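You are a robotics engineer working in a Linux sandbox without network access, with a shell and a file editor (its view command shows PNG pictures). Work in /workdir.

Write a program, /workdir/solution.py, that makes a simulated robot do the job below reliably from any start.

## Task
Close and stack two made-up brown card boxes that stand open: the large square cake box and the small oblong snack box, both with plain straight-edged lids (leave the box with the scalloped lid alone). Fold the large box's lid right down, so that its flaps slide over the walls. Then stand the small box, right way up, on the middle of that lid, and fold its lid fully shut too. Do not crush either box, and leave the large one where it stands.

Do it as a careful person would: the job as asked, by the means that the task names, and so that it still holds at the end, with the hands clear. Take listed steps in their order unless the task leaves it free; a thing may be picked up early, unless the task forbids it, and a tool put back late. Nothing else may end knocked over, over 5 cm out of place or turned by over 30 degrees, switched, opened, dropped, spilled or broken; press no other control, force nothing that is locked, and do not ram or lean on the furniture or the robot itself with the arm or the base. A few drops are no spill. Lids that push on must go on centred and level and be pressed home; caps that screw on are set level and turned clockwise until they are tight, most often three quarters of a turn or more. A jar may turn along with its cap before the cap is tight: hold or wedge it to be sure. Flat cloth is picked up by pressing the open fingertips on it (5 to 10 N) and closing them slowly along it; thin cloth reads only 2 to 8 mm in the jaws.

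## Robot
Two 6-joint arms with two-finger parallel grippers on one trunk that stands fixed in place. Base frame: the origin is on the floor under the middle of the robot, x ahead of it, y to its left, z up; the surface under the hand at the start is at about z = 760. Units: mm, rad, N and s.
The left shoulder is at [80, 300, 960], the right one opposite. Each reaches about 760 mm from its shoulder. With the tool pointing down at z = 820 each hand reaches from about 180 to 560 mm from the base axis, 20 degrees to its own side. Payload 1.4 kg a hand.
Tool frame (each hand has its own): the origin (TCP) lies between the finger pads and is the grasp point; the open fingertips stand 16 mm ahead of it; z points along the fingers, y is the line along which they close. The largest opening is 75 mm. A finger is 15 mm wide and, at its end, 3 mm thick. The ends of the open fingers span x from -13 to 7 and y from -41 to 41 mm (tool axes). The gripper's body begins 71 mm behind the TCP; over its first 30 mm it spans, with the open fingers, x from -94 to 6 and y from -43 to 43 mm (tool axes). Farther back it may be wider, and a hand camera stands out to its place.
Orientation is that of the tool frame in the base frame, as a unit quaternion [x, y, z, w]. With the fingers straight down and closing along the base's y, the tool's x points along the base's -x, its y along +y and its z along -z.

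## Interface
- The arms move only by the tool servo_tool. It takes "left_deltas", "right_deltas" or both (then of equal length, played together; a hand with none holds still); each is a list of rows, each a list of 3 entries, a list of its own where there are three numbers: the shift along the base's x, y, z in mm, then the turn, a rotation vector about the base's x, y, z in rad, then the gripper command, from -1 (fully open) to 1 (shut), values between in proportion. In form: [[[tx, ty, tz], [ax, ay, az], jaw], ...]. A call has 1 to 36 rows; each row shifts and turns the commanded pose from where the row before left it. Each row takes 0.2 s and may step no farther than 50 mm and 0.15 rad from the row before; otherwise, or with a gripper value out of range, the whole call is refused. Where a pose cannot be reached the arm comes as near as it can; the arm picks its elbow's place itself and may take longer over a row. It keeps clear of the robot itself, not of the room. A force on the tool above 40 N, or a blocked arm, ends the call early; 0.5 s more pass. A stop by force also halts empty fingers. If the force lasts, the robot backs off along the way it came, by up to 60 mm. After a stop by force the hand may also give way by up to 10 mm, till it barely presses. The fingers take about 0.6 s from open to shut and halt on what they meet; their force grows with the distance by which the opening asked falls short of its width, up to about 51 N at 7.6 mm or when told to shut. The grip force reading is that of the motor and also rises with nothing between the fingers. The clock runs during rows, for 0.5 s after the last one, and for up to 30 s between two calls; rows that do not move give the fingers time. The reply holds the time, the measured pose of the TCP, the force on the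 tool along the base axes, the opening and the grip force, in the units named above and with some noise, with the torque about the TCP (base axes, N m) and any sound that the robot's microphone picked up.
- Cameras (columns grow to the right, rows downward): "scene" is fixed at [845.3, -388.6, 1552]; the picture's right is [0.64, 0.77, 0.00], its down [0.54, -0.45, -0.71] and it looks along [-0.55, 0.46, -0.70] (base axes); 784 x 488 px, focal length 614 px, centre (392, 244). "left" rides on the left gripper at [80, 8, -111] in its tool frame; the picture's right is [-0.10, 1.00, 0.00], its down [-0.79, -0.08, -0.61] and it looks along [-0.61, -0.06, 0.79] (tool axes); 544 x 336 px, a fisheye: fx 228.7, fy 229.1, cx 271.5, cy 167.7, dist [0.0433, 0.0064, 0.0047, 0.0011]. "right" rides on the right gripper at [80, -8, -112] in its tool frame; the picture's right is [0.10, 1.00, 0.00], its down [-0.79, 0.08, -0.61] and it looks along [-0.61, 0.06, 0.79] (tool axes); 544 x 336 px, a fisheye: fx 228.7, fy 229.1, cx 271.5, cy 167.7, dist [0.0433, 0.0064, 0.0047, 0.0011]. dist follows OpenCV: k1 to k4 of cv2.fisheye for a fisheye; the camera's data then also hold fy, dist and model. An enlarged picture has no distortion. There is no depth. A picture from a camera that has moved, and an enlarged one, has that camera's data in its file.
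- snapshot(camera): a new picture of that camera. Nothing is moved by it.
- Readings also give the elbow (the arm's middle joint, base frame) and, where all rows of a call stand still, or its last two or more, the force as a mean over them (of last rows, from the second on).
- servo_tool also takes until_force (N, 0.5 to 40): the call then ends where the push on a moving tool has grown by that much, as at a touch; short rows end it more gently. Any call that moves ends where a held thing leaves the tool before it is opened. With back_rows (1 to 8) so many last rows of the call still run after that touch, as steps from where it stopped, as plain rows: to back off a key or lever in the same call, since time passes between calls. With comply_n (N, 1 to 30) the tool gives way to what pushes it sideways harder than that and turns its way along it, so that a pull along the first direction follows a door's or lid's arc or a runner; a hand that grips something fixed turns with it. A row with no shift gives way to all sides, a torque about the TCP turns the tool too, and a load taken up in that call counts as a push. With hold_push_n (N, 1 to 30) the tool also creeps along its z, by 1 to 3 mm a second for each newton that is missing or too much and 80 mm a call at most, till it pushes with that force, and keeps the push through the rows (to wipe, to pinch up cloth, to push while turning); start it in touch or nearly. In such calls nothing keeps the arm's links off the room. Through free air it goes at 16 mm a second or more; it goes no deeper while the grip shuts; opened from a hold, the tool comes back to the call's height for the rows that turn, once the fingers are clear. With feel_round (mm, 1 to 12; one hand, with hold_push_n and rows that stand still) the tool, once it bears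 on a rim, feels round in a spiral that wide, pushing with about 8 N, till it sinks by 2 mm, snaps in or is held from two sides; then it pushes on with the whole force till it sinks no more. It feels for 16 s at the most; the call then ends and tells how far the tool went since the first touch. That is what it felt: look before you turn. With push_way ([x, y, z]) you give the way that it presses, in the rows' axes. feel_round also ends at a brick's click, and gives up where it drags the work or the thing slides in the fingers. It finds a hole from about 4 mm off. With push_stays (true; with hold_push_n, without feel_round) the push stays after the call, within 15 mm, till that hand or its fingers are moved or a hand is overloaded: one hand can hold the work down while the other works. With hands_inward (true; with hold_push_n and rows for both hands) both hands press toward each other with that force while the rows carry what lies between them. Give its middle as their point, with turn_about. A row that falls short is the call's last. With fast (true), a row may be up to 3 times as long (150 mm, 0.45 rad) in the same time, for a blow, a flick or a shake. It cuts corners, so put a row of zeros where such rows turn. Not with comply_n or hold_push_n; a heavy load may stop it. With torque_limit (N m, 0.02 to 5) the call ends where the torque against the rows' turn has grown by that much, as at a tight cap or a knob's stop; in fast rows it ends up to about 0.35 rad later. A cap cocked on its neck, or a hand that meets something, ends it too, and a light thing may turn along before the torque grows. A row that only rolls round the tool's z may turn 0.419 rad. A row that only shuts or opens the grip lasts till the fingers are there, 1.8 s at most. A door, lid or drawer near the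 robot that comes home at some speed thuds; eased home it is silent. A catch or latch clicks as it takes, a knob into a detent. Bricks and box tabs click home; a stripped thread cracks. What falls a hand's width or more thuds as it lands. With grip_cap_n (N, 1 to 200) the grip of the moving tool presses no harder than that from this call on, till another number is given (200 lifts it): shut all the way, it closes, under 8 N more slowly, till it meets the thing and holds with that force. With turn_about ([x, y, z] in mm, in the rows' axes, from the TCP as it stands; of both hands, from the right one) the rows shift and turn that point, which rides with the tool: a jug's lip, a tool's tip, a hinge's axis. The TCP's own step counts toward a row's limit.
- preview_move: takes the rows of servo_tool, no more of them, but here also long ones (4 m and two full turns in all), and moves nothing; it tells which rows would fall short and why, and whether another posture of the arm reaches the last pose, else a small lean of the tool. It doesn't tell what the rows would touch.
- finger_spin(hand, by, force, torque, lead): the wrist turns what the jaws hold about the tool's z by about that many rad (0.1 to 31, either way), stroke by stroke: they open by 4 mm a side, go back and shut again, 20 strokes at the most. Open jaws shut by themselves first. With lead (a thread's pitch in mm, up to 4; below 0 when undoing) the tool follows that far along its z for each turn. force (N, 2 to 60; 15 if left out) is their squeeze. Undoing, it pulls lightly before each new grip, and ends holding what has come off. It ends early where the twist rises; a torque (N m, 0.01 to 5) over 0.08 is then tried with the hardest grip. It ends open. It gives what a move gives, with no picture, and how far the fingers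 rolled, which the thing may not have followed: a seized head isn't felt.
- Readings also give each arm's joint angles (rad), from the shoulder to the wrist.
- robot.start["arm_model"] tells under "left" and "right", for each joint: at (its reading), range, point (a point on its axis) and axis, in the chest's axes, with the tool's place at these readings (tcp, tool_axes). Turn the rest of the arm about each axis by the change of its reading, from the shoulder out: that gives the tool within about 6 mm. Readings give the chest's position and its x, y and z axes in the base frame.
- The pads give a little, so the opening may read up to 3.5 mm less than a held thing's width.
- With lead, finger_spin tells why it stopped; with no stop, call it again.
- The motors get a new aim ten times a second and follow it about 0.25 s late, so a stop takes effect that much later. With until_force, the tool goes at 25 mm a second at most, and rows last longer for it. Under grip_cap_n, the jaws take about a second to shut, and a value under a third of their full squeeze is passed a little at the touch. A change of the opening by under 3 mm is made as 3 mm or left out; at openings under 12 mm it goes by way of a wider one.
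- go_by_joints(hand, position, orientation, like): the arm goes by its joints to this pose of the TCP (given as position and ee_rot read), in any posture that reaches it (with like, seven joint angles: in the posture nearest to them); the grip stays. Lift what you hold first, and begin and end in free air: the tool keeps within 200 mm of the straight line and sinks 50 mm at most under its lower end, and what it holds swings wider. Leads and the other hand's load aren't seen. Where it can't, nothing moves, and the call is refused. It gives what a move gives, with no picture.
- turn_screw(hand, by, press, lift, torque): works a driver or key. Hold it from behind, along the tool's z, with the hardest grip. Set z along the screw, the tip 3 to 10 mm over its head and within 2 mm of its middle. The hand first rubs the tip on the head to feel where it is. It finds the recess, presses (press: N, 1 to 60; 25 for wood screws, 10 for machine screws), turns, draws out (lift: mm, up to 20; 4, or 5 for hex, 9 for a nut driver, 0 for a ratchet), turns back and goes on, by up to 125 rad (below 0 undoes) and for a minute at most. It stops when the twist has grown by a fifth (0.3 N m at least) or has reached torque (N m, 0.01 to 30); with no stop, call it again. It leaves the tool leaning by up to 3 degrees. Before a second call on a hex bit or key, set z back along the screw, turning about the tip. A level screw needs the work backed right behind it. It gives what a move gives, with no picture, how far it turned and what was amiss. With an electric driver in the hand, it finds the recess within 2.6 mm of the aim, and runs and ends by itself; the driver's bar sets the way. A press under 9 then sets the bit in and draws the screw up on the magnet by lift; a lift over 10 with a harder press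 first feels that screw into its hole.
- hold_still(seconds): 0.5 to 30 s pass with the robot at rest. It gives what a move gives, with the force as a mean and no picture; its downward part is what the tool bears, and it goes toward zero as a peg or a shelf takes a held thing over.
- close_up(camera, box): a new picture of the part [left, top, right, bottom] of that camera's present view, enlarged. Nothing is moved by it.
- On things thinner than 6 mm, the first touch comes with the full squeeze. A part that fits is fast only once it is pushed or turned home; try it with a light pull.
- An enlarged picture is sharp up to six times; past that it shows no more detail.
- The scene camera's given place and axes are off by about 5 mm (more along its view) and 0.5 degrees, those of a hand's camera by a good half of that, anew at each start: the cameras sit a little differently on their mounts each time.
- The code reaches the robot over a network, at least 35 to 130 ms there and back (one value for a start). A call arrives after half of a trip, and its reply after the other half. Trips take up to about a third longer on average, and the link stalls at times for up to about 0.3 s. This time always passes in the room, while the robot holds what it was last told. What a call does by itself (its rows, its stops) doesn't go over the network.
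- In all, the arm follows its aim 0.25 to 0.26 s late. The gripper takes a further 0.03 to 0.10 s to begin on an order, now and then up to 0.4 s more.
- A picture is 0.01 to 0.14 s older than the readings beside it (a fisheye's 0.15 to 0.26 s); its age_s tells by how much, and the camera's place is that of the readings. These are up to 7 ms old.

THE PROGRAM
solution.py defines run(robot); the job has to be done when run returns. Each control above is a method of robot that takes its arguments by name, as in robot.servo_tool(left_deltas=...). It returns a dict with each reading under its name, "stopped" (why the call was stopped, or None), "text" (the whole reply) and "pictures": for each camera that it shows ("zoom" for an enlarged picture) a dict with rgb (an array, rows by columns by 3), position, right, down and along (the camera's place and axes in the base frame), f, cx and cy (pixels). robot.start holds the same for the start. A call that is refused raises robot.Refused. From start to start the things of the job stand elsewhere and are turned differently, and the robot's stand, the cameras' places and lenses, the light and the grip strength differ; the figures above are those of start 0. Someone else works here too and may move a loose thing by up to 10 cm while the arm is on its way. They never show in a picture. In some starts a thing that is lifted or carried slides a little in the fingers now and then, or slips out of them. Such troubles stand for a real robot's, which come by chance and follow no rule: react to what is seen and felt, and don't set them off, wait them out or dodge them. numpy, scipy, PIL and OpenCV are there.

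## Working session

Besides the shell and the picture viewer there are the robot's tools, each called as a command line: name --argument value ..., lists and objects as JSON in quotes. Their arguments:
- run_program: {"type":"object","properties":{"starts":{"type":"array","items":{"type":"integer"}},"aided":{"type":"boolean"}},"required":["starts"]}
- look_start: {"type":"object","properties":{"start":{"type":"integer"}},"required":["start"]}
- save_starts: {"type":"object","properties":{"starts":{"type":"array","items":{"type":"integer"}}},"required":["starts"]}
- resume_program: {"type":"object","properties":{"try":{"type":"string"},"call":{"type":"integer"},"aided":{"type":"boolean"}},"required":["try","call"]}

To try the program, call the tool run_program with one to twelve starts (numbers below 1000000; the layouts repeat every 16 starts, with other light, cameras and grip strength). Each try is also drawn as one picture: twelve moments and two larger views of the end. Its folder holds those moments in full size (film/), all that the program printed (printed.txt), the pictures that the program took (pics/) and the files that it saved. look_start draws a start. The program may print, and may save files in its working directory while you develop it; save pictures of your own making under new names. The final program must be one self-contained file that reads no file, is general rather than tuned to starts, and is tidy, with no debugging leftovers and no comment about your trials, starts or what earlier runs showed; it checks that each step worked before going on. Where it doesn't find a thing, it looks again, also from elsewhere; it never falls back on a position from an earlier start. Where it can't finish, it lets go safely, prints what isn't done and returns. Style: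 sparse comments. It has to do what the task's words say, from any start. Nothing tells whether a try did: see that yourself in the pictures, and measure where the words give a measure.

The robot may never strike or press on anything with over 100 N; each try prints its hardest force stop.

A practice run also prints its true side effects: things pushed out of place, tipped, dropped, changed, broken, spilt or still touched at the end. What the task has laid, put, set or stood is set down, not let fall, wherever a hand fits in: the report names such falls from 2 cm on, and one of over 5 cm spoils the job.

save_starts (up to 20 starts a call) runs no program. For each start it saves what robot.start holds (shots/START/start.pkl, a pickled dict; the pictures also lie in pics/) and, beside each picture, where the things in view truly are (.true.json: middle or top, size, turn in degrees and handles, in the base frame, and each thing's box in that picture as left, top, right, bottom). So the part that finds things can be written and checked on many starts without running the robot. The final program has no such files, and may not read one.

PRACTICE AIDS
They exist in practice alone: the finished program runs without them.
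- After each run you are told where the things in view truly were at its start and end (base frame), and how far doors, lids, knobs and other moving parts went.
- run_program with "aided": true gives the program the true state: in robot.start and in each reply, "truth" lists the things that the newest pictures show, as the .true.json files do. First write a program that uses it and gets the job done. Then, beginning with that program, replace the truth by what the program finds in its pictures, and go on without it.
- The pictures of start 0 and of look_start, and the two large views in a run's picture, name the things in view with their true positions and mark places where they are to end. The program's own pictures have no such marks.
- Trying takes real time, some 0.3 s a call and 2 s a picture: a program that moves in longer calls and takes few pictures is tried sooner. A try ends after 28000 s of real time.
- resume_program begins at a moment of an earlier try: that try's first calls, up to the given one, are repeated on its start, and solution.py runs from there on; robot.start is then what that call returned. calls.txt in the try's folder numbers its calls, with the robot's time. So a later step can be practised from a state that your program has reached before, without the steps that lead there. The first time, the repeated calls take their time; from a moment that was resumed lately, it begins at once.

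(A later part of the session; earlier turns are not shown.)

run_program --starts '[13,4,17]' --aided true

```text
start 13: the program ran to its end; ended at 149 s after 92 calls; force stops 0; side effects: none; picture: runs/015_start13/film.png
truly, at the start (base frame, mm): second large cake box lid middle [517.0, -156.0, 920.0], turned to 34.4 degrees (shut 90.0, open -30.0); small snack box middle [500.0, 40.0, 760.0], turned 0.0 degrees; top of the cake box stack top [517.0, -154.0, 920.0], turned 0.0 degrees; second small snack box lid middle [500.0, 84.0, 884.0], turned to 14.0 degrees (shut 90.0, open -30.0); second large cake box left front flap middle [424.0, -263.0, 799.0], turned to 89.7 degrees (shut 0.0, open 90.0); second large cake box left lid flap middle [418.0, -228.0, 972.0], turned to 89.3 degrees (shut 0.0, open 90.0); second large cake box left skirt middle [417.0, -182.0, 901.0], turned to 89.3 degrees (shut 0.0, open 90.0); second large cake box left wall middle [422.0, -200.0, 797.0], turned to 89.3 degrees (shut 0.0, open 90.0); second large cake box left back flap middle [424.0, -128.0, 796.0], turned to 89.7 degrees (shut 0.0, open 90.0); second large cake box front wall middle [519.0, -299.0, 799.0], turned to 89.3 degrees (shut 0.0, open 90.0); second large cake box front skirt middle [516.0, -237.0, 986.0], turned to 89.3 degrees (shut 0.0, open 90.0); second small snack box left skirt middle [418.0, 57.0, 878.0], turned to 89.3 degrees (shut 0.0, open 90.0); second small snack box back wall middle [500.0, 97.0, 794.0], turned to 89.3 degrees (shut 0.0, open 90.0); second small snack box left back flap middle [423.0, 72.0, 792.0], turned to 89.6 degrees (shut 0.0, open 90.0); second small snack box left lid flap middle [420.0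, 49.0, 920.0], turned to 89.3 degrees (shut 0.0, open 90.0); large cake box middle [520.0, -200.0, 762.0], turned 0.0 degrees
truly, at the end (base frame, mm): second large cake box lid middle [523.0, -202.0, 837.0], turned to 89.8 degrees (shut 90.0, open -30.0); small snack box middle [530.0, -202.0, 838.0], turned 0.0 degrees; second small snack box lid middle [530.0, -206.0, 904.0], turned to 90.1 degrees (shut 90.0, open -30.0); second small snack box left lid flap middle [450.0, -248.0, 877.0], turned to 89.3 degrees (shut 0.0, open 90.0); second large cake box left lid flap middle [424.0, -287.0, 804.0], turned to 89.3 degrees (shut 0.0, open 90.0); second small snack box left front flap middle [453.0, -233.0, 871.0], turned to 89.6 degrees (shut 0.0, open 90.0); second small snack box left skirt middle [448.0, -205.0, 877.0], turned to 89.3 degrees (shut 0.0, open 90.0); second large cake box left front flap middle [427.0, -264.0, 799.0], turned to 89.7 degrees (shut 0.0, open 90.0); second small snack box left wall middle [451.0, -203.0, 871.0], turned to 89.4 degrees (shut 0.0, open 90.0); second small snack box front skirt middle [530.0, -263.0, 875.0], turned to 89.3 degrees (shut 0.0, open 90.0); second small snack box front wall middle [530.0, -260.0, 869.0], turned to 89.3 degrees (shut 0.0, open 90.0); second large cake box left skirt middle [422.0, -202.0, 805.0], turned to 89.3 degrees (shut 0.0, open 90.0); second small snack box left back flap middle [453.0, -171.0, 870.0], turned to 89.6 degrees (shut 0.0, open 90.0); second large cake box left wall middle [425.0, -200.0, 799.0], turned to 89.5 degrees (shut 0.0, open 90.0); second large cake box front skirt middle [523.0, -302.0, 803.0], turned to 89.3 degrees (shut 0.0, open 90.0); second large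 cake box front wall middle [523.0, -299.0, 797.0], turned to 89.6 degrees (shut 0.0, open 90.0)
truly, parts that move: second large cake box lid turns from 90 (shut) to -30 (open) degrees: 34.4 at the start, 34.4 to 89.8 on the way, 89.8 at the end; second small snack box lid turns from 90 (shut) to -30 (open) degrees: 14 at the start, 14 to 90.1 on the way, 90.1 at the end; second large cake box left front flap turns from 0 (shut) to 90 (open) degrees: 89.7 at the start, 89.7 to 89.7 on the way, 89.7 at the end; second large cake box left lid flap turns from 0 (shut) to 90 (open) degrees: 89.3 at the start, 89.3 to 89.3 on the way, 89.3 at the end; second large cake box left skirt turns from 0 (shut) to 90 (open) degrees: 89.3 at the start, 89.3 to 89.3 on the way, 89.3 at the end; second large cake box left wall turns from 0 (shut) to 90 (open) degrees: 89.3 at the start, 89.3 to 89.5 on the way, 89.5 at the end; second large cake box left back flap turns from 0 (shut) to 90 (open) degrees: 89.7 at the start, 89.7 to 89.7 on the way, 89.7 at the end; second large cake box front wall turns from 0 (shut) to 90 (open) degrees: 89.3 at the start, 89.3 to 89.6 on the way, 89.6 at the end
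state L [ 508 -219 761] -0 33.6 S [-15 242 -73] -1 12.4 t0 TRUE [ 519 -200] 34.4 S [-19 240 -78] 14.0
fold large right [ 0.56 -0.32 -0.77]
  bias [-10 -23 -10] [-0.6 1 -4.1]
!! 39.8 thud None
  tip over lid 2 10
state L [ 512 -219 761] 0 90.2 S [-18 242 -78] -1 12.8 t0 TRUE [ 522 -203] 89.8 S [-22 243 -79] 14.0
stack right 0 28 45 14 yaw 0
  bias [ -8 -26 -12] [ 0.5 2.7 -4.4]
  bias [ -6 -27 -13] [ 0.4 2.9 -4.4]
  grip at [ 5 -59 39]
  bias [-15 -19 -12] [ 2  3.1 -3.2]
  at [-69 35 40] TRUE [ 522 -203] 89.8 S [-68  32  39] 16.1
  bias [-19 -18 -12] [ 2.3 2.6 -2.8]
  at [-39 14 19] TRUE [ 522 -203] 89.8 S [-34  13  17] 16.1
  at [-0 1 0] tilt 0.4
state L [ 512 -219 761] -0 90.1 S [ 4 -1 -0] -1 15.2 t1 TRUE [ 522 -203] 89.8 S [ 8 -1  0] 16.1
fold small right [ 0.54 -0.54 -0.64]
  #28 sight small good=True 0.65 o0.71 sh888
  bias [ -5 -28 -8] [ 0.7 0.7 -2.7]
!! 135.5 thud None
  tip over lid 3 9
state L [ 512 -219 761] -0 90.1 S [ 7 -1 -0] -0 90.2 t1 TRUE [ 523 -203] 89.8 S [ 7 -2  0] 90.1

start 4: the program ran to its end; ended at 192 s after 127 calls; force stops 0; side effects: none; picture: runs/015_start4/film.png
truly, at the start (base frame, mm): second large cake box lid middle [567.0, -56.0, 920.0], turned to 34.4 degrees (shut 90.0, open -30.0); small snack box middle [550.0, 140.0, 760.0], turned 0.0 degrees; top of the cake box stack top [567.0, -54.0, 920.0], turned 0.0 degrees; second small snack box lid middle [550.0, 184.0, 884.0], turned to 14.0 degrees (shut 90.0, open -30.0); second small snack box left skirt middle [468.0, 157.0, 878.0], turned to 89.3 degrees (shut 0.0, open 90.0); second small snack box left lid flap middle [470.0, 149.0, 920.0], turned to 89.3 degrees (shut 0.0, open 90.0); second large cake box left front flap middle [474.0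, -163.0, 799.0], turned to 89.7 degrees (shut 0.0, open 90.0); second small snack box left back flap middle [473.0, 172.0, 792.0], turned to 89.6 degrees (shut 0.0, open 90.0); second small snack box left wall middle [471.0, 140.0, 793.0], turned to 89.3 degrees (shut 0.0, open 90.0); second large cake box left lid flap middle [468.0, -128.0, 972.0], turned to 89.3 degrees (shut 0.0, open 90.0); second small snack box back wall middle [550.0, 197.0, 794.0], turned to 89.3 degrees (shut 0.0, open 90.0); second large cake box front wall middle [569.0, -199.0, 799.0], turned to 89.3 degrees (shut 0.0, open 90.0); second small snack box front skirt middle [550.0, 144.0, 934.0], turned to 89.3 degrees (shut 0.0, open 90.0); second small snack box left front flap middle [473.0, 110.0, 795.0], turned to 89.6 degrees (shut 0.0, open 90.0); second large cake box left skirt middle [467.0, -82.0, 901.0], turned to 89.3 degrees (shut 0.0, open 90.0); second large cake box left wall middle [472.0, -100.0, 797.0], turned to 89.3 degrees (shut 0.0, open 90.0)
truly, at the end (base frame, mm): second large cake box lid middle [571.0, -104.0, 837.0], turned to 89.8 degrees (shut 90.0, open -30.0); small snack box middle [572.0, -111.0, 838.0], turned 0.0 degrees; second small snack box lid middle [572.0, -115.0, 904.0], turned to 90.1 degrees (shut 90.0, open -30.0); second large cake box left lid flap middle [472.0, -188.0, 804.0], turned to 89.3 degrees (shut 0.0, open 90.0); second small snack box left lid flap middle [492.0, -156.0, 877.0], turned to 89.3 degrees (shut 0.0, open 90.0); scalloped lunch box right front flap middle [425.0, -728.0, 798.0], turned to 89.7 degrees (shut 0.0, open 90.0); second small snack box left skirt middle [490.0, -113.0, 877.0], turned to 89.3 degrees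 (shut 0.0, open 90.0); second small snack box left wall middle [494.0, -112.0, 871.0], turned to 89.4 degrees (shut 0.0, open 90.0); second small snack box front skirt middle [572.0, -172.0, 875.0], turned to 89.3 degrees (shut 0.0, open 90.0); scalloped lunch box front wall middle [512.0, -691.0, 797.0], turned to 89.3 degrees (shut 0.0, open 90.0); second small snack box front wall middle [572.0, -169.0, 869.0], turned to 89.3 degrees (shut 0.0, open 90.0); second large cake box front skirt middle [571.0, -203.0, 803.0], turned to 89.3 degrees (shut 0.0, open 90.0); second large cake box front wall middle [571.0, -200.0, 797.0], turned to 89.6 degrees (shut 0.0, open 90.0); second large cake box left skirt middle [470.0, -103.0, 805.0], turned to 89.3 degrees (shut 0.0, open 90.0); second large cake box left wall middle [474.0, -101.0, 799.0], turned to 89.5 degrees (shut 0.0, open 90.0); second small snack box left back flap middle [495.0, -80.0, 870.0], turned to 89.6 degrees (shut 0.0, open 90.0)
truly, parts that move: second large cake box lid turns from 90 (shut) to -30 (open) degrees: 34.4 at the start, 34.4 to 89.8 on the way, 89.8 at the end; second small snack box lid turns from 90 (shut) to -30 (open) degrees: 14 at the start, 14 to 90.1 on the way, 90.1 at the end; second small snack box left skirt turns from 0 (shut) to 90 (open) degrees: 89.3 at the start, 89.3 to 89.3 on the way, 89.3 at the end; second small snack box left lid flap turns from 0 (shut) to 90 (open) degrees: 89.3 at the start, 89.3 to 89.3 on the way, 89.3 at the end; second large cake box left front flap turns from 0 (shut) to 90 (open) degrees: 89.7 at the start, 89.7 to 89.7 on the way, 89.7 at the end; second small snack box left back flap turns from 0 (shut) to 90 (open) degrees: 89.6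 at the start, 89.6 to 89.6 on the way, 89.6 at the end; second small snack box left wall turns from 0 (shut) to 90 (open) degrees: 89.3 at the start, 89.3 to 89.4 on the way, 89.4 at the end; second large cake box left lid flap turns from 0 (shut) to 90 (open) degrees: 89.3 at the start, 89.3 to 89.3 on the way, 89.3 at the end
state L [ 570 -102 761] -0 33.9 S [-17 237 -75] -0 13.4 t0 TRUE [ 569 -100] 34.4 S [-19 240 -78] 14.0
fold large left [ 0.66 -0.38 -0.64]
  bias [ 4 -0 -2] [0.6 0.2 1.4]
  tip over lid 8 9
state L [ 569 -105 761] -0 91.0 S [-18 240 -78] -0 13.4 t0 TRUE [ 570 -104] 89.7 S [-20 244 -79] 14.0
stack right 0 20 55 14 yaw -0
  bias [ -7 -10 -3] [-1.6 -0.4 -0.8]
  bias [-8 -8 -4] [-2 -0.4 -0.5]
  grip at [ 7 -61 47]
  bias [-10 -4 -1] [-0.2 1.6 -1.2]
  at [-67 34 39] TRUE [ 570 -104] 89.7 S [-62  34  32] 14.3
  bias [-22 -4 -3] [-0.6 0.1 -0.4]
  at [-44 12 20] TRUE [ 570 -104] 89.7 S [-34  13  15] 14.4
  at [3 2 2] tilt 0.7
state L [ 569 -105 761] -1 91.0 S [18 1 -0] 0 14.4 t1 TRUE [ 570 -104] 89.7 S [15  2  0] 14.5
stack right 0 28 45 14 yaw -1
  bias [-10 -6 -1] [-1.6 0.5 -0.9]
  bias [-9 -7 -2] [-2  0.5 -0.9]
  grip at [ 5 -56 39]
  bias [-12 -7 -5] [-0.7 -0.3 -0.8]
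  at [-64  1 27] TRUE [ 570 -104] 89.7 S [-63   1  26] 15.7
  bias [-11 -4 -5] [-1.3 -0.6 -0.9]
  at [-29  9 27] TRUE [ 570 -104] 89.7 S [-32   9  27] 15.7
  at [ 2 -1 2] tilt 1.1
state L [ 572 -104 761] -0 89.7 S [ 1 -2 0] -0 14.5 t1 TRUE [ 570 -104] 89.8 S [ 1 -3  0] 15.0
fold small left [ 0.38 -0.66 -0.64]
  #42 sight small good=True 0.68 o0.71 sh836
  bias [-1 -8 -4] [3 1 0.8]
!! 178.0 thud None
  tip over lid 4 9
state L [ 571 -105 761] -0 89.0 S [ 2 -10  0] -1 89.7 t2 TRUE [ 571 -104] 89.8 S [  2 -10  -1] 90.1

start 17: the program ran to its end; ended at 139 s after 89 calls; force stops 0; side effects: none; picture: runs/015_start17/film.png
truly, at the start (base frame, mm): second large cake box lid middle [517.0, -6.0, 920.0], turned to 34.4 degrees (shut 90.0, open -30.0); small snack box middle [500.0, 190.0, 760.0], turned 0.0 degrees; top of the cake box stack top [517.0, -4.0, 920.0], turned 0.0 degrees; second small snack box lid middle [500.0, 234.0, 884.0], turned to 14.0 degrees (shut 90.0, open -30.0); second small snack box left skirt middle [418.0, 207.0, 878.0], turned to 89.3 degrees (shut 0.0, open 90.0); second small snack box left lid flap middle [420.0, 199.0, 920.0], turned to 89.3 degrees (shut 0.0, open 90.0); second small snack box left back flap middle [423.0, 222.0, 792.0], turned to 89.6 degrees (shut 0.0, open 90.0); second small snack box left wall middle [421.0, 190.0, 793.0], turned to 89.3 degrees (shut 0.0, open 90.0); second small snack box back wall middle [500.0, 247.0, 794.0], turned to 89.3 degrees (shut 0.0, open 90.0); second small snack box front skirt middle [500.0, 194.0, 934.0], turned to 89.3 degrees (shut 0.0, open 90.0); second small snack box left front flap middle [423.0, 160.0, 795.0], turned to 89.6 degrees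 (shut 0.0, open 90.0); second small snack box right skirt middle [582.0, 207.0, 878.0], turned to 89.3 degrees (shut 0.0, open 90.0); second large cake box left front flap middle [424.0, -113.0, 799.0], turned to 89.7 degrees (shut 0.0, open 90.0); second small snack box right lid flap middle [580.0, 199.0, 920.0], turned to 89.3 degrees (shut 0.0, open 90.0); second large cake box front wall middle [519.0, -149.0, 799.0], turned to 89.3 degrees (shut 0.0, open 90.0); second small snack box front wall middle [500.0, 133.0, 793.0], turned to 89.3 degrees (shut 0.0, open 90.0)
truly, at the end (base frame, mm): second large cake box lid middle [523.0, -55.0, 837.0], turned to 89.8 degrees (shut 90.0, open -30.0); small snack box middle [527.0, -60.0, 838.0], turned 1.0 degrees; second small snack box lid middle [527.0, -64.0, 904.0], turned to 90.1 degrees (shut 90.0, open -30.0); scalloped lunch box right front flap middle [375.0, -678.0, 798.0], turned to 89.7 degrees (shut 0.0, open 90.0); scalloped lunch box front wall middle [462.0, -641.0, 797.0], turned to 89.3 degrees (shut 0.0, open 90.0); scalloped lunch box right wall middle [376.0, -733.0, 797.0], turned to 89.3 degrees (shut 0.0, open 90.0); second large cake box left lid flap middle [424.0, -139.0, 804.0], turned to 89.3 degrees (shut 0.0, open 90.0); second small snack box left lid flap middle [447.0, -107.0, 877.0], turned to 89.3 degrees (shut 0.0, open 90.0); second small snack box left front flap middle [450.0, -92.0, 871.0], turned to 89.6 degrees (shut 0.0, open 90.0); scalloped lunch box left front flap middle [551.0, -672.0, 798.0], turned to 89.7 degrees (shut 0.0, open 90.0); scalloped lunch box middle [465.0, -730.0, 760.0], turned -178.0 degrees; second large cake box front skirt middle [523.0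, -154.0, 803.0], turned to 89.3 degrees (shut 0.0, open 90.0); second small snack box front skirt middle [528.0, -121.0, 875.0], turned to 89.3 degrees (shut 0.0, open 90.0); scalloped lunch box right skirt middle [376.0, -837.0, 926.0], turned to 89.3 degrees (shut 0.0, open 90.0); scalloped lunch box right back flap middle [379.0, -796.0, 795.0], turned to 89.7 degrees (shut 0.0, open 90.0); second large cake box front wall middle [523.0, -151.0, 797.0], turned to 89.6 degrees (shut 0.0, open 90.0)
truly, parts that move: second large cake box lid turns from 90 (shut) to -30 (open) degrees: 34.4 at the start, 34.4 to 89.8 on the way, 89.8 at the end; second small snack box lid turns from 90 (shut) to -30 (open) degrees: 14 at the start, 12.6 to 90.1 on the way, 90.1 at the end; second small snack box left skirt turns from 0 (shut) to 90 (open) degrees: 89.3 at the start, 89.3 to 89.3 on the way, 89.3 at the end; second small snack box left lid flap turns from 0 (shut) to 90 (open) degrees: 89.3 at the start, 89.3 to 89.3 on the way, 89.3 at the end; second small snack box left back flap turns from 0 (shut) to 90 (open) degrees: 89.6 at the start, 89.6 to 89.6 on the way, 89.6 at the end; second small snack box left wall turns from 0 (shut) to 90 (open) degrees: 89.3 at the start, 89.3 to 89.4 on the way, 89.4 at the end; second small snack box back wall turns from 0 (shut) to 90 (open) degrees: 89.3 at the start, 89.3 to 90.7 on the way, 90.7 at the end; second small snack box front skirt turns from 0 (shut) to 90 (open) degrees: 89.3 at the start, 89.3 to 89.3 on the way, 89.3 at the end
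state L [531 -55 761] 0 34.2 S [-18 239 -74] -0 13.2 t1 TRUE [519 -50] 34.4 S [-19 240 -78] 14.0
fold large left [ 0.45 -0.45 -0.77]
  bias [ 10 -14 -5] [ 1.4 -1.9 4.4]
  tip over lid 1 10
state L [533 -59 761] -0 91.0 S [-21 243 -79] -0 13.4 t0 TRUE [523 -55] 89.8 S [-23 245 -79] 14.0
stack right 0 20 55 14 yaw -0
  bias [ 6 -1 -0] [ 1.7 -2.1 -1 ]
  bias [5 0 0] [ 1.4 -2.1 -0.6]
  grip at [ 9 -61 45]
  bias [2 1 2] [ 1.2 -1.7 -0.6]
  at [-69 26 32] TRUE [523 -55] 89.8 S [-67  27  30] 14.9
  bias [4 1 2] [ 1 -1.8 -0.8]
  at [-31 11 22] TRUE [523 -55] 89.8 S [-32  10  23] 15.0
  at [1 1 0] tilt 1.0
state L [535 -58 761] -0 90.6 S [ 4 -3 -0] 0 15.0 t0 TRUE [523 -55] 89.7 S [ 3 -3  0] 14.0
fold small left [ 0.38 -0.66 -0.64]
  #28 sight small good=True 0.66 o0.74 sh714
  bias [ 12 -13 -4] [2 0.2 3.2]
!! 126.7 thud None
  tip over lid 2 7
state L [534 -57 761] -0 90.6 S [ 4 -8 0] 0 91.0 t1 TRUE [523 -56] 89.8 S [ 3 -7 -1] 90.1
```

```bash
cd /workdir/dev && ls && cat p0_head.py p1_arm.py
```

```text
aid.py
base.py
build.sh
data.py
e1.py
e2.py
e3.py
e4.py
fake.py
hooks.py
kin.py
old_p0_head.py
old_p1_arm.py
old_p3_plan.py
p0_head.py
p1_arm.py
p2_vision.py
p3_plan.py
p4_job.py
sf.py
t1.py
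t2.py
t3.py
t4.py
t5.py
t6.py
v1.py
v2.py
v3.py
v4.py
v5.py
v6.py
vis.py
x_trace.py
"""Shut the large cake box, stand the small snack box on its lid, and shut that one too."""
import itertools
from dataclasses import dataclass, replace

import cv2
import numpy as np
from scipy.spatial.transform import Rotation

TABLE = 760.0
X, Y, Z = np.eye(3)
DEG = np.pi / 180
FINGERTIP = 16.0


class Trouble(Exception):
    pass


# ---------------------------------------------------------------- geometry

def unit(v):
    v = np.asarray(v, float)
    return v / np.linalg.norm(v, axis=-1, keepdims=True)


def rot(v):
    return cv2.Rodrigues(np.asarray(v, float))[0]


def rotvec(R):
    return Rotation.from_matrix(R).as_rotvec()


def frame(z, y):
    z = unit(z)
    y = unit(y - (y @ z) * z)
    return np.column_stack([np.cross(y, z), y, z])


def line(a, b, gap):
    a, b = np.asarray(a, float), np.asarray(b, float)
    return np.linspace(a, b, max(2, int(np.linalg.norm(b - a) / gap) + 2))


def block_faces(lo, hi, gap=12):
    axes = [line([a], [b], gap)[:, 0] for a, b in zip(lo, hi)]
    grid = np.stack(np.meshgrid(*axes), -1).reshape(-1, 3)
    return grid[((grid == lo) | (grid == hi)).any(1)]


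@dataclass(frozen=True)
class Size:
    name: str
    half_x: float
    half_y: float
    rim: float
    hinge: float
    lid_half_x: float
    lid_length: float
    skirt: float


LARGE = Size('large', 98.0, 99.5, 73.5, 76.0, 101.0, 200.0, 63.0)
SMALL = Size('small', 79.3, 57.3, 65.5, 68.0, 82.0, 115.5, 54.0)


@dataclass(frozen=True)
class Box:
    """Origin in the middle of the bottom, x along the hinge, y toward it; lid 0 upright, 90 degrees shut."""
    size: Size
    p: np.ndarray
    R: np.ndarray
    lid: float

    def at(self, v):
        return self.p + np.asarray(v, float) @ self.R.T

    def lid_axes(self):
        """Along the hinge, out of the lid's outer face, away from the hinge."""
        return self.R @ rot(self.lid * X)

    def on_lid(self, v):
        return self.at([0, self.size.half_y, self.size.hinge]) + np.asarray(v, float) @ self.lid_axes().T

    def moved(self, R, p):
        return replace(self, p=R @ self.p + p, R=R @ self.R)

    def shifted(self, by):
        return replace(self, p=self.p + by)

    @property
    def yaw(self):
        return np.arctan2(self.R[1, 0], self.R[0, 0])

    @property
    def tilt(self):
        return np.arccos(np.clip(self.R[2, 2], -1, 1))

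    def slabs(self):
        """The panels as (middle, axes, half sizes): bottom, front, back, sides, then the lid's."""
        s, L = self.size, self.lid_axes()
        a, b, h = s.half_x, s.half_y, s.rim / 2
        c, l, d = s.lid_half_x, s.lid_length / 2, s.skirt / 2
        base = [([0, 0, 0], [a, b, 0]), ([0, -b, h], [a, 0, h]), ([0, b, h], [a, 0, h]),
                ([-a, 0, h], [0, b, h]), ([a, 0, h], [0, b, h])]
        lid = [([0, 0, l], [c, 0, l]), ([0, -d, 2 * l], [c, d, 0]), ([-c, -d, l], [0, d, l]), ([c, -d, l], [0, d, l])]
        return [(self.at(m), self.R, e) for m, e in base] + [(self.on_lid(m), L, e) for m, e in lid]


def gap(points, slabs):
    best = np.inf
    for middle, axes, half in slabs:
        out = np.maximum(np.abs((points - middle) @ axes) - half, 0)
        best = min(best, (out * out).sum(1).min())
    return np.sqrt(best)


def finger_points(width):
    z = np.linspace(FINGERTIP, -66, 11)
    back = np.interp(-z, [-16, 0, 30, 53, 66], [-9, -19, -46, -79, -94])
    thick = np.interp(-z, [-16, 0, 20, 40, 66], [3, 6, 12, 19, 26])
    one = np.vstack([line([7, width / 2 + t, h], [b, width / 2 + t, h], 11)
                     for h, b, k in zip(z, back, thick) for t in (0, k)])
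    return np.vstack([one, one * [1, -1, 1]])


HAND_BODY = np.vstack([block_faces([-94, -44, -92], [6, 44, -71]), block_faces([-72, -28, -190], [-16, 28, -92], 20),
                       block_faces([68, -20, -127], [98, 20, -95], 15), line([-16, 0, -111], [70, 0, -111], 10)])
ROOM = [(np.array([800, 0, TABLE - 500]), np.eye(3), [2000, 2000, 500])]
TRUNK = [(np.array([20, 0, 850]), np.eye(3), [110, 450, 50]), (np.array([0, 0, 1200]), np.eye(3), [50, 50, 400])]


def hand_points(width):
    return np.vstack([finger_points(width), HAND_BODY])


# ---------------------------------------------------------------- arms

class Arm:
    """Poses are the readings plus the offset and twist that the hand's camera has shown them to lack."""
    JOINTS = [0, 1, 3, 4, 5, 6]

    def __init__(self, robot, side):
        self.robot, self.side = robot, side
        self.out = 1 if side == 'left' else -1
        model, chest = robot.start['arm_model'][side], np.array(robot.start['chest position'])
        self.q0 = np.array(model['at'])[self.JOINTS]
        self.lo, self.hi = np.array(model['range'])[self.JOINTS].T
        self.points = np.array(model['point'])[self.JOINTS] + chest
        self.axes = unit(np.array(model['axis'])[self.JOINTS])
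        self.tcp = np.array(model['tcp']) + chest
        self.tool = Rotation.from_matrix(np.array(model['tool_axes']).T).as_matrix()
        self.offset, self.twist = np.zeros(3), np.eye(3)
        self.read(robot.start)
        self.opening = self.width

    def read(self, reply):
        self.p = np.array(reply[self.side + '_position']) + self.offset
        self.R = self.twist @ Rotation.from_quat(reply[self.side + '_ee_rot']).as_matrix()
        self.q = np.array(reply[self.side + '_joint angles'])[self.JOINTS]
        self.width = reply[self.side + '_width']

    def correct(self, shift, turn):
        self.offset, self.twist = self.offset + shift, turn @ self.twist
        self.p, self.R = self.p + shift, turn @ self.R

    def chain(self, q):
        R, t = np.eye(3), self.offset
        points, axes = np.empty((6, 3)), np.empty((6, 3))
        for i, (p, a, d) in enumerate(zip(self.points, self.axes, q - self.q0)):
            points[i], axes[i] = R @ p + t, R @ a
            R = R @ rot(a * d)
            t = points[i] - R @ p
        return R @ self.tcp + t, self.twist @ R @ self.tool, points, axes

    def solve(self, p, R, q=None):
        """Joint angles for a pose, or None where it is out of reach."""
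        q, last = self.q0 if q is None else q, np.inf
        for step in range(30):
            here, now, points, axes = self.chain(q)
            miss = np.r_[p - here, 200 * cv2.Rodrigues(R @ now.T)[0][:, 0]]
            size = np.linalg.norm(miss)
            if size < 0.5:
                return q
            if step > 6 and size > 0.97 * last:
                break
            J = np.vstack([np.cross(axes, here - points).T, 200 * axes.T])
            dq = np.linalg.solve(J.T @ J + 100 * np.eye(6), J.T @ miss)
            q, last = np.clip(q + dq / max(1, np.abs(dq).max() / 0.5), self.lo, self.hi), size
        return None

    def spare(self, q):
        """How far the joints are from their ends, and the elbow from being stretched."""
        return min(np.minimum(q - self.lo, self.hi - q).min(), 0.6 * (q[2] - 0.4))

    def follow(self, poses):
        qs = []
        for p, R in poses:
            q = self.solve(p, R, qs[-1] if qs else None)
            if q is None:
                return None
            qs.append(q)
        return qs

    def links(self, q):
        points = self.chain(q)[2]
        return np.vstack([line(points[i], points[i + 1], 30) for i in range(1, 5)])

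    def as_slabs(self):
        hand = self.p + self.R @ [0, 0, -70], self.R, [95, 50, 90]
        return [hand] + [(p, np.eye(3), [40, 40, 40]) for p in self.links(self.q)[::2]]

    def room(self, q, slabs, shape):
        p, R = self.chain(q)[:2]
        return min(gap(p + shape @ R.T, slabs), gap(self.links(q)[6:], slabs) - 48)

    def play(self, rows, **options):
        jaw = float(np.clip(1 - self.opening / 37.5, -1, 1))
        rows = [[shift.tolist(), (turn @ self.twist).tolist(), jaw] for shift, turn in rows]
        for i in range(0, len(rows), 36):
            reply = self.robot.servo_tool(**{self.side + '_deltas': rows[i:i + 36]}, **options)
            self.read(reply)
            if reply.get('heard') or reply['stopped']: say('!!', reply['t'], reply.get('heard'), reply['stopped'])  # DEV
            if reply['stopped']:
                raise Trouble('the %s arm was stopped (%s)' % (self.side, reply['stopped']))

    def move(self, poses, step):
        rows = []
        for (p0, R0), (p, R) in zip([(self.p, self.R)] + poses, poses):
            shift, turn = p - p0, rotvec(R @ R0.T)
            n = int(max(np.linalg.norm(shift) / step, np.linalg.norm(turn) / min(0.13, step / 150))) + 1
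            rows += [(shift / n, turn / n)] * n
        self.play(rows)

    def shift(self, by, step):
        self.move([(self.p + by, self.R)], step)

    def set_jaws(self, opening, **options):
        self.opening = opening
        self.play([(np.zeros(3), np.zeros(3))] * 4, **options)

    def travel(self, q, slabs):
        """Go to joint angles q through free air, by way of other postures where the direct way is blocked."""
        if q is None:
            raise Trouble('a place is out of the %s arm\'s reach' % self.side)
        shape, slabs = hand_points(self.opening)[::2], slabs + ROOM + TRUNK
        ends = [self.q, q]
        need = min(45, *(self.room(e, slabs, shape) - 4 for e in ends))

        def stepped(e):
            p, R = self.chain(e)[:2]
            ways = [60 * Z, 120 * Z, 200 * Z, -80 * R[:, 2], 100 * Z - 80 * R[:, 2], 100 * Z - 120 * X, -150 * X,
                    160 * Z - 160 * X, 80 * self.out * Y]
            return [v for v in (self.solve(p + w, R, e) for w in ways) if v is not None]

        known = {}

        def free(a, b):
            key = a.tobytes() + b.tobytes()
            if key not in known:
                known[key] = all(self.room(v, slabs, shape) >= need for v in line(a, b, 0.07))
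            return known[key]

        routes = [ends]
        if not free(*ends):
            first, last = stepped(self.q), stepped(q)
            high = [np.array([(self.q[0] + q[0]) / 2, lean, 1.3, 0.7, 1.57, 0]) for lean in (-0.3, 0.1)]
            routes = [[self.q, *via, q] for via in itertools.chain(
                zip(first + last + high), itertools.product(first, last), itertools.product(first, high, last))]
            routes.sort(key=lambda r: np.linalg.norm(np.diff(r, axis=0), axis=1).sum())
        for route in routes:
            legs = list(zip(route, route[1:]))
            if all(free(a, b) for a, b in legs):
                return self.move([self.chain(v)[:2] for a, b in legs for v in line(a, b, 0.075)[1:]], 45)
        raise Trouble('no free way for the %s arm' % self.side)
```

```bash
cd /workdir/dev && cat p2_vision.py p3_plan.py
```

```text
# ---------------------------------------------------------------- seeing

GLARE = 0.5  # pixels by which a bright background eats into an outline


def panels(box):
    """The sheets of card as convex polygons: five of the base, then four of the lid."""
    s = box.size
    a, b, h, c, l, d = s.half_x, s.half_y, s.rim, s.lid_half_x, s.lid_length, s.skirt
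    base = [[[-a, -b, 0], [a, -b, 0], [a, b, 0], [-a, b, 0]]]
    base += [[[-a, y, 0], [a, y, 0], [a, y, top], [-a, y, top]] for y, top in ((-b, h), (b, s.hinge))]
    base += [[[x, -b, 0], [x, b, 0], [x, b, h], [x, -b, h]] for x in (-a, a)]
    lid = [[[-c, 0, 0], [c, 0, 0], [c, 0, l], [-c, 0, l]], [[-c, 0, l], [c, 0, l], [c, -d, l], [-c, -d, l]]]
    corner = [(-d + 30 - 30 * np.cos(t), 32 - 30 * np.sin(t)) for t in np.linspace(0, 90 * DEG, 4)]
    lid += [[[x, y, z] for y, z in [(0, 0), (0, l), (-d, l)] + corner] for x in (-c, c)]
    return [box.at(v) for v in base] + [box.on_lid(v) for v in lid]


def edge_points(box):
    """Points along the panels' edges, the steps between them, and which of them belong to the lid."""
    points, steps, on_lid, done = [], [], [], []
    for i, panel in enumerate(panels(box)):
        for a, b in zip(panel, np.roll(panel, -1, 0)):
            if not done or np.abs(np.array(done) - (a + b)).max(1).min() > 3:
                done.append(a + b)
                n = int(12 * np.linalg.norm(b - a) / box.size.half_y) + 1
                points += list(a + np.outer(np.arange(n) + 0.5, (b - a) / n))
                steps += [(b - a) / n] * n
                on_lid += [i > 4] * n
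    return np.array(points), np.array(steps), np.array(on_lid)


def first_hit(eye, points, polygons, margin):
    """How far from the eye the rays through the points meet a polygon."""
    rays, nearest = unit(points - eye), np.full(len(points), np.inf)
    for v in polygons:
        normal = unit(np.cross(v[1] - v[0], v[2] - v[1]))
        inward = unit(np.cross(normal, np.roll(v, -1, 0) - v))
        t = (v[0] - eye) @ normal / (rays @ normal + 1e-12)
        inside = ((eye + t[:, None] * rays) @ inward.T - (v * inward).sum(1)).min(1) > margin
        nearest = np.where(inside & (t > 0), np.minimum(nearest, t), nearest)
    return nearest


def sample(image, uv, outside=0):
    uv = np.clip(uv, -9999, 9999).astype(np.float32).reshape(len(uv), -1, 2)
    return cv2.remap(image, uv, None, cv2.INTER_LINEAR, borderValue=outside)


class View:
    """A picture: its camera, how much each pixel looks like brown card, and which pixels are not hidden."""

    def __init__(self, picture, grey=None):
        self.picture = picture
        self.p = np.array(picture['position'], float)
        self.R = np.column_stack([picture[k] for k in ('right', 'down', 'along')])
        self.fisheye = picture.get('model') == 'fisheye'
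        self.f = picture['f']
        log = np.log(cv2.GaussianBlur(picture['rgb'].astype(np.float32), (0, 0), 1.0) + 6)
        self.shade = log.mean(2)
        self.valid = np.ones_like(self.shade)
        if self.fisheye:
            v, u = np.indices(self.shade.shape)
            self.valid[np.hypot(u - picture['cx'], v - picture['cy']) > 262] = 0
        warm, green = log[..., 0] - log[..., 2], log[..., 1] - log[..., 2]
        if grey is None:
            lit = (self.valid > 0) & (self.shade > np.percentile(self.shade[self.valid > 0], 30))
            near = lit & (np.abs(warm - np.percentile(warm[lit], 35)) < 0.05)
            grey = np.median(warm[near]), np.median(green[near])
        self.grey = grey
        warm, green = warm - grey[0], green - grey[1]
        warm = np.where(log[..., 0] > np.log(250), np.maximum(warm, 1.8 * green), warm)
        self.card = np.clip((warm - 0.15) / 0.22, 0, 1) * np.clip((0.95 - green / np.maximum(warm, 0.1)) / 0.2, 0, 1)

    def project(self, points):
        local = (points - self.p) @ self.R
        xy, z = local[..., :2], local[..., 2:]
        if self.fisheye:
            r = np.linalg.norm(xy, axis=-1, keepdims=True) + 1e-9
            t = np.arctan2(r, z)
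            xy = xy / r * t * np.polyval([*self.picture['dist'][::-1], 1], t * t)
        else:
            xy = xy / np.maximum(z, 1)
        return xy * [self.f, self.picture.get('fy', self.f)] + [self.picture['cx'], self.picture['cy']]

    def hide(self, points, radius):
        sizes = radius * self.f / np.linalg.norm(points - self.p, axis=1)
        for (u, v), size in zip(self.project(points), sizes):
            if max(abs(u), abs(v)) < 5000:
                cv2.circle(self.valid, (int(u), int(v)), int(size), 0, -1)

    def hide_arm(self, arm):
        if np.linalg.norm(arm.p - self.p) > 160:
            self.hide(arm.links(arm.q), 55)
            self.hide(arm.p + hand_points(arm.width) @ arm.R.T, 16)
            return
        body = HAND_BODY[(HAND_BODY[:, 0] < 10) & (HAND_BODY[:, 2] > -93)]
        for part in *np.split(finger_points(arm.width), 2), body:
            cv2.fillConvexPoly(self.valid, cv2.convexHull(self.project(arm.p + part @ arm.R.T).astype(np.int32)), 0)


class OutOfSight(Exception):
    pass


class Edges:
    """What a picture shows across the visible edges of a box, out to reach pixels on either side."""

    def __init__(self, view, box, others, pivot, reach):
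        points, steps, on_lid = edge_points(box)
        polygons = [v for b in [box, *others] for v in panels(b)]
        distance = np.linalg.norm(points - view.p, axis=1)
        seen = first_hit(view.p, points, polygons, 0.7) > distance - 2
        seen &= sample(view.valid, view.project(points))[:, 0] > 0.99
        if seen.sum() < 12:
            raise OutOfSight
        points, steps, on_lid, distance = points[seen], steps[seen], on_lid[seen], distance[seen, None]
        across = unit(np.cross(points - view.p, steps))
        self.uv = view.project(points)
        along = view.project(points + 0.5 * steps) - view.project(points - 0.5 * steps)
        normal = unit(along[:, ::-1] * [1, -1])
        gain = ((view.project(points + 0.1 * across) - self.uv) * normal).sum(1)[:, None] * 10
        self.normal = normal = normal * np.sign(gain)
        pull = np.abs(gain) * across
        hinge = np.cross(box.R[:, 0], points - box.on_lid([0, 0, 0]))
        self.J = np.column_stack([np.cross(points - pivot, pull), pull, on_lid * (hinge * pull).sum(1)])

        sides = [np.isfinite(first_hit(view.p, points + s * across * (2 + 2 * distance / view.f), polygons, -1.5))
                 for s in (1, -1)]
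        self.outline = sides[0] != sides[1]
        self.weight = np.minimum(np.linalg.norm(along, axis=1), 15) * np.where(self.outline, 1, 0.6)

        self.offsets = np.arange(-reach, reach + 1.0)
        inward = sides[0] * 1.0 - sides[1]
        grid = self.uv[:, None] + (np.arange(-reach - 2, reach + 3) + GLARE * inward[:, None])[..., None] * normal[:, None]
        card, shade = (np.mean([sample(image, grid + k * unit(along)[:, None]) for k in (-3, -1.5, 0, 1.5, 3)], 0)
                       for image in (view.card, view.shade))
        border = inward[:, None] * (card[:, 2:] - card[:, :-2]) / 0.25
        crease = np.abs(shade[:, 2:] - shade[:, :-2]) / 0.07 * np.minimum(card[:, 2:], card[:, :-2])
        rise = np.where(self.outline[:, None], border, crease)
        peak = (rise[:, 1:-1] > rise[:, :-2]) & (rise[:, 1:-1] >= rise[:, 2:]) & (sample(view.valid, grid)[:, 2:-2] > 0.99)
        self.found = peak * np.clip(rise[:, 1:-1] - 0.25, 0, 1)

    def field(self, blur):
        """For each offset: the support of the best edge nearby, and the offset of that edge."""
        support, target = np.zeros_like(self.found), np.zeros_like(self.found)
        for k in range(-int(2.5 * blur), int(2.5 * blur) + 1):
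            value = np.roll(np.pad(self.found, ((0, 0), (0, abs(k)))), -k, 1)[:, :len(self.offsets)]
            value = value * np.exp(-0.5 * (k / blur) ** 2)
            target = np.where(value > support, self.offsets + k, target)
            support = np.maximum(support, value)
        return support, target

    def look_up(self, table, moves):
        index = np.rint(moves @ self.J.T - self.offsets[0]).astype(int)
        inside = (index >= 0) & (index < len(self.offsets))
        return inside * table[np.arange(len(table)), np.clip(index, 0, len(self.offsets) - 1)]


@dataclass(frozen=True)
class Fit:
    """The share of all edges and of the outline that the picture bears out, and how much edge is in sight."""
    box: Box
    support: float
    outline: float
    shown: float

    @property
    def good(self):
        return self.shown > 120 and self.support > 0.57 and self.outline > 0.55


def leeway(tilt, yaw, shift, lift, lid):
    return np.array([tilt * DEG, tilt * DEG, yaw * DEG, shift, shift, lift, lid * DEG])


def fit(view, box, others, spread, pivot=None):
    """Lay a box's edges on those of the picture, within some leeway."""
    pivot = box.p if pivot is None else pivot
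    first, total = box, np.zeros(7)
    random = np.random.default_rng(0)
    scale = view.f / np.linalg.norm(box.at([0, 0, 40]) - view.p)
    fine = max(1.3, 0.9 * scale)
    for width, tries in ((1.0, 300), (0.5, 100), (0.15, 30), (0.0, 1)):
        expected = scale * (spread[3:6].max() + 100 * spread[:3].max())
        reach = int(np.clip(2.2 * width * expected, 4 * fine, 110))
        try:
            edges = Edges(view, box, others, pivot + total[3:6], reach)
        except OutOfSight:
            return Fit(box, 0, 0, 0)
        moves = random.normal(size=(tries, 7)) * spread * width
        moves[0] = 0
        weight = edges.weight / edges.weight.sum() * 60
        for blur in np.geomspace(max(fine, reach / 7), fine, 4 if width else 1):
            support, target = edges.field(blur)
            for _ in range(3):
                w = weight * edges.look_up(support, moves) / blur ** 2
                H = np.einsum('kn,nij->kij', w, edges.J[:, :, None] * edges.J[:, None], optimize=True)
                g = (w * edges.look_up(target, moves)) @ edges.J - total / spread ** 2
                moves = np.linalg.solve(H + np.diag(spread ** -2), g[..., None])[..., 0]
            scores = edges.look_up(support, moves) @ weight - 0.5 * (((total + moves) / spread) ** 2).sum(1)
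            moves = moves[np.argsort(-scores)[:max(1, len(moves) // 2)]]
        total += moves[0]
        turn = rot(total[:3])
        box = replace(first.moved(turn, pivot + total[3:6] - turn @ pivot), lid=min(first.lid + total[6], 91 * DEG))
    met = edges.look_up(edges.field(1.5 * fine)[0], moves)[0]
    weight, outer = edges.weight / scale, edges.outline
    return Fit(box, met @ weight / weight.sum(), (met[outer] @ weight[outer] + 15) / (weight[outer].sum() + 20), weight.sum())


def candidates(view, shapes, others, count):
    """Places in the work area where one of the shapes (boxes at x = y = 0) would fill a brown patch."""
    vote = view.valid * (2 * view.card - 1)
    for polygon in (v for box in others for v in panels(box)):
        cv2.fillConvexPoly(vote, view.project(polygon).astype(np.int32), 0)
    places = np.mgrid[230:800:14, -560:560:14, 0:1].reshape(3, -1).T
    ways = np.exp(1j * np.linspace(0, 2 * np.pi, 12, endpoint=False))
    ways = np.column_stack([ways.real, ways.imag])
    found = []
    for box in shapes:
        polygons = panels(box)
        middles = np.array([v.mean(0) for v in polygons])
        votes = sample(vote, view.project(places[:, None] + middles))
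        likely = places[(votes.mean(1) > 0.2) & ((votes < -0.5).sum(1) < 2)]
        if not len(likely):
            continue
        inner = np.vstack([middles] + [m + 0.8 * (v[:4] - m) for m, v in zip(middles, polygons)])
        filled = sample(vote, view.project(likely[:, None] + inner)).mean(1)
        corners = view.project(likely[:, None] + np.vstack(polygons))
        hull = np.take_along_axis(corners, (corners @ ways.T).argmax(1)[..., None], 1)
        margin = 14 * view.f / np.linalg.norm(likely + box.p - view.p, axis=1)[:, None, None]
        ring = hull + margin * ways
        scores = filled - sample(vote, np.hstack([ring, (ring + np.roll(ring, 1, 1)) / 2])).mean(1)
        found += [(scores[i], replace(box, p=box.p + likely[i])) for i in np.argsort(-scores)[:40]]
    chosen = []
    for _, box in sorted(found, key=lambda f: -f[0]):
        if all(apart(box, b) > 45 for b in chosen):
            chosen.append(box)
            if len(chosen) == count:
                break
    return chosen


def apart(a, b):
    """How far the farthest corner of one box is from the same corner of the other."""
    return np.linalg.norm(np.vstack(panels(a)) - np.vstack(panels(b)), axis=1).max()


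# ---------------------------------------------------------------- planning

def best_first(options, evaluate):
    """The best of (bound, option) pairs, where evaluate gives a score of at most the bound."""
    best = None
    for bound, option in sorted(options, key=lambda o: -o[0]):
        if best and best[0] >= bound:
            break
        result = evaluate(bound, option)
        if result and (not best or result[0] > best[0]):
            best = result


def push_pose(box, R, angle, above=0.0):
    """The fingertips on the lid at this angle. They slide toward the hinge as it shuts, which holds the box down."""
    along = np.interp(angle, [12 * DEG, 90 * DEG], [0.86, 0.6]) * box.size.lid_length
    tip = replace(box, lid=angle).on_lid([0, above, along])
    return tip - FINGERTIP * R[:, 2], R


def plan_fold(arms, box, others):
    """An arm and a tool attitude with which only the fingertips touch the lid, all the way down."""
    shape = hand_points(2)
    shape = shape[shape[:, 2] < -25][::2]
    stages = [(box.lid, 55)] + [(a, 0) for a in np.linspace(box.lid, 90 * DEG, 4)] + [(90 * DEG, -20)]
    slabs = [replace(box, lid=a).slabs()[5:] + others + ROOM for a, _ in stages]
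    options = []
    for dip, heading, roll in itertools.product((30, 40, 50, 60, 70), range(-180, 180, 15), (-60, -30, 0, 30, 60)):
        z = rot(heading * DEG * Z) @ rot(dip * DEG * Y) @ X
        facing = -z @ box.lid_axes()[:, 1]
        if facing < 0.35 or z[0] < -0.3:
            continue
        R = frame(z, np.cross(Z, z)) @ rot(roll * DEG * Z)
        poses = [push_pose(box, R, *s) for s in stages]
        clear = min(gap(p + shape @ R.T, s) for (p, _), s in zip(poses[:-1], slabs))
        if clear > 6:
            options += [(min(clear, 22) + 15 * min(facing, -z[2]) - abs(roll) / 30, (arm, R, poses)) for arm in arms]

    def evaluate(bound, option):
        arm, R, poses = option
        qs = arm.follow(poses)
        spare = qs and min(map(arm.spare, qs))
        if not qs or spare < 0.05 or min(gap(arm.links(q), s) for q, s in zip(qs, slabs)) < 70:
            return None
        return bound - 60 * max(0, 0.25 - spare), (arm, R, qs[0])

    return best_first(options, evaluate)


@dataclass(frozen=True)
class Grasp:
    """A pinch on the front wall from above. The hand leans away from the lid while it goes in or out."""
    along: float
    depth: float
    pitch: float
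    lean: float
    opening: float = 34.0

    def pose(self, box, back=0.0, leaning=False):
        R = rot(leaning * self.lean * X) @ frame(rot(-self.pitch * Y) @ -Z, Y if self.pitch >= 0 else -Y)
        return box.at(np.array([self.along, -box.size.half_y, box.size.rim - self.depth]) - back * R[:, 2]), box.R @ R

    @property
    def standoff(self):
        return FINGERTIP + (self.depth + 35) / np.cos(self.pitch)

    def lookout(self, box):
        p, R = self.pose(box, self.standoff + 35, True)
        return p + box.R @ [0, -25, 10], R

    def way_in(self, box):
        return [self.pose(box, back, True) for back in np.linspace(self.standoff, 0, 4)] + [self.pose(box)]


def landing(box, goal):
    """The last stretch, in stages all one way so that the joints' friction stays the same.

    It begins on the robot's side, from where the hand's camera sees the near edge of the lid.
    """
    side = np.clip((box.p - goal.p) @ goal.R[:, 1], -25, 25)
    stages = [[-62, side, 28], [-30, 0.5 * side, 18], [-3, 0.05 * side, 8], [0, 0, -3]]
    return [goal.shifted(goal.R @ stage) for stage in stages]


def plan_carry(arms, box, goals, others):
    """An arm, a grasp and one of the (cost, box) goals such that the box can be taken and set down there."""
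    options = []
    for along, depth, pitch, lean in itertools.product((0, -25, 25), (28, 20), (25, 35, 45, 55, 62), (14, 22)):
        grasp = Grasp(along, depth, pitch * DEG, lean * DEG)
        shape = hand_points(grasp.opening)
        own = box.slabs()
        clear = min(gap(p + shape @ R.T, own[2:] + others + ROOM) for p, R in grasp.way_in(box)[:-1])
        p, R = grasp.pose(box)
        clear = min(clear, gap(p + shape @ R.T, own[2:5] + others + ROOM))
        if clear > 5:
            score = min(clear, 16) - abs(along) / 10 - abs(pitch - 42) / 8 + depth / 4 - lean / 8
            options += [(score - cost, (arm, grasp, goal)) for arm in arms for cost, goal in goals]

    def evaluate(bound, option):
        arm, grasp, goal = option
        over = landing(box, goal)[0]
        raised = replace(box, p=np.r_[box.p[:2], over.p[2]])
        poses = [grasp.lookout(box), grasp.pose(box, grasp.standoff, True)]
        poses += [grasp.pose(b) for b in (box, raised, over, goal)] + [grasp.lookout(goal)]
        qs = arm.follow(poses)
        spare = qs and min(map(arm.spare, qs))
        if not qs or spare < 0.04:
            return None
        return bound - 50 * max(0, 0.2 - spare), option

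    return best_first(options, evaluate)
```

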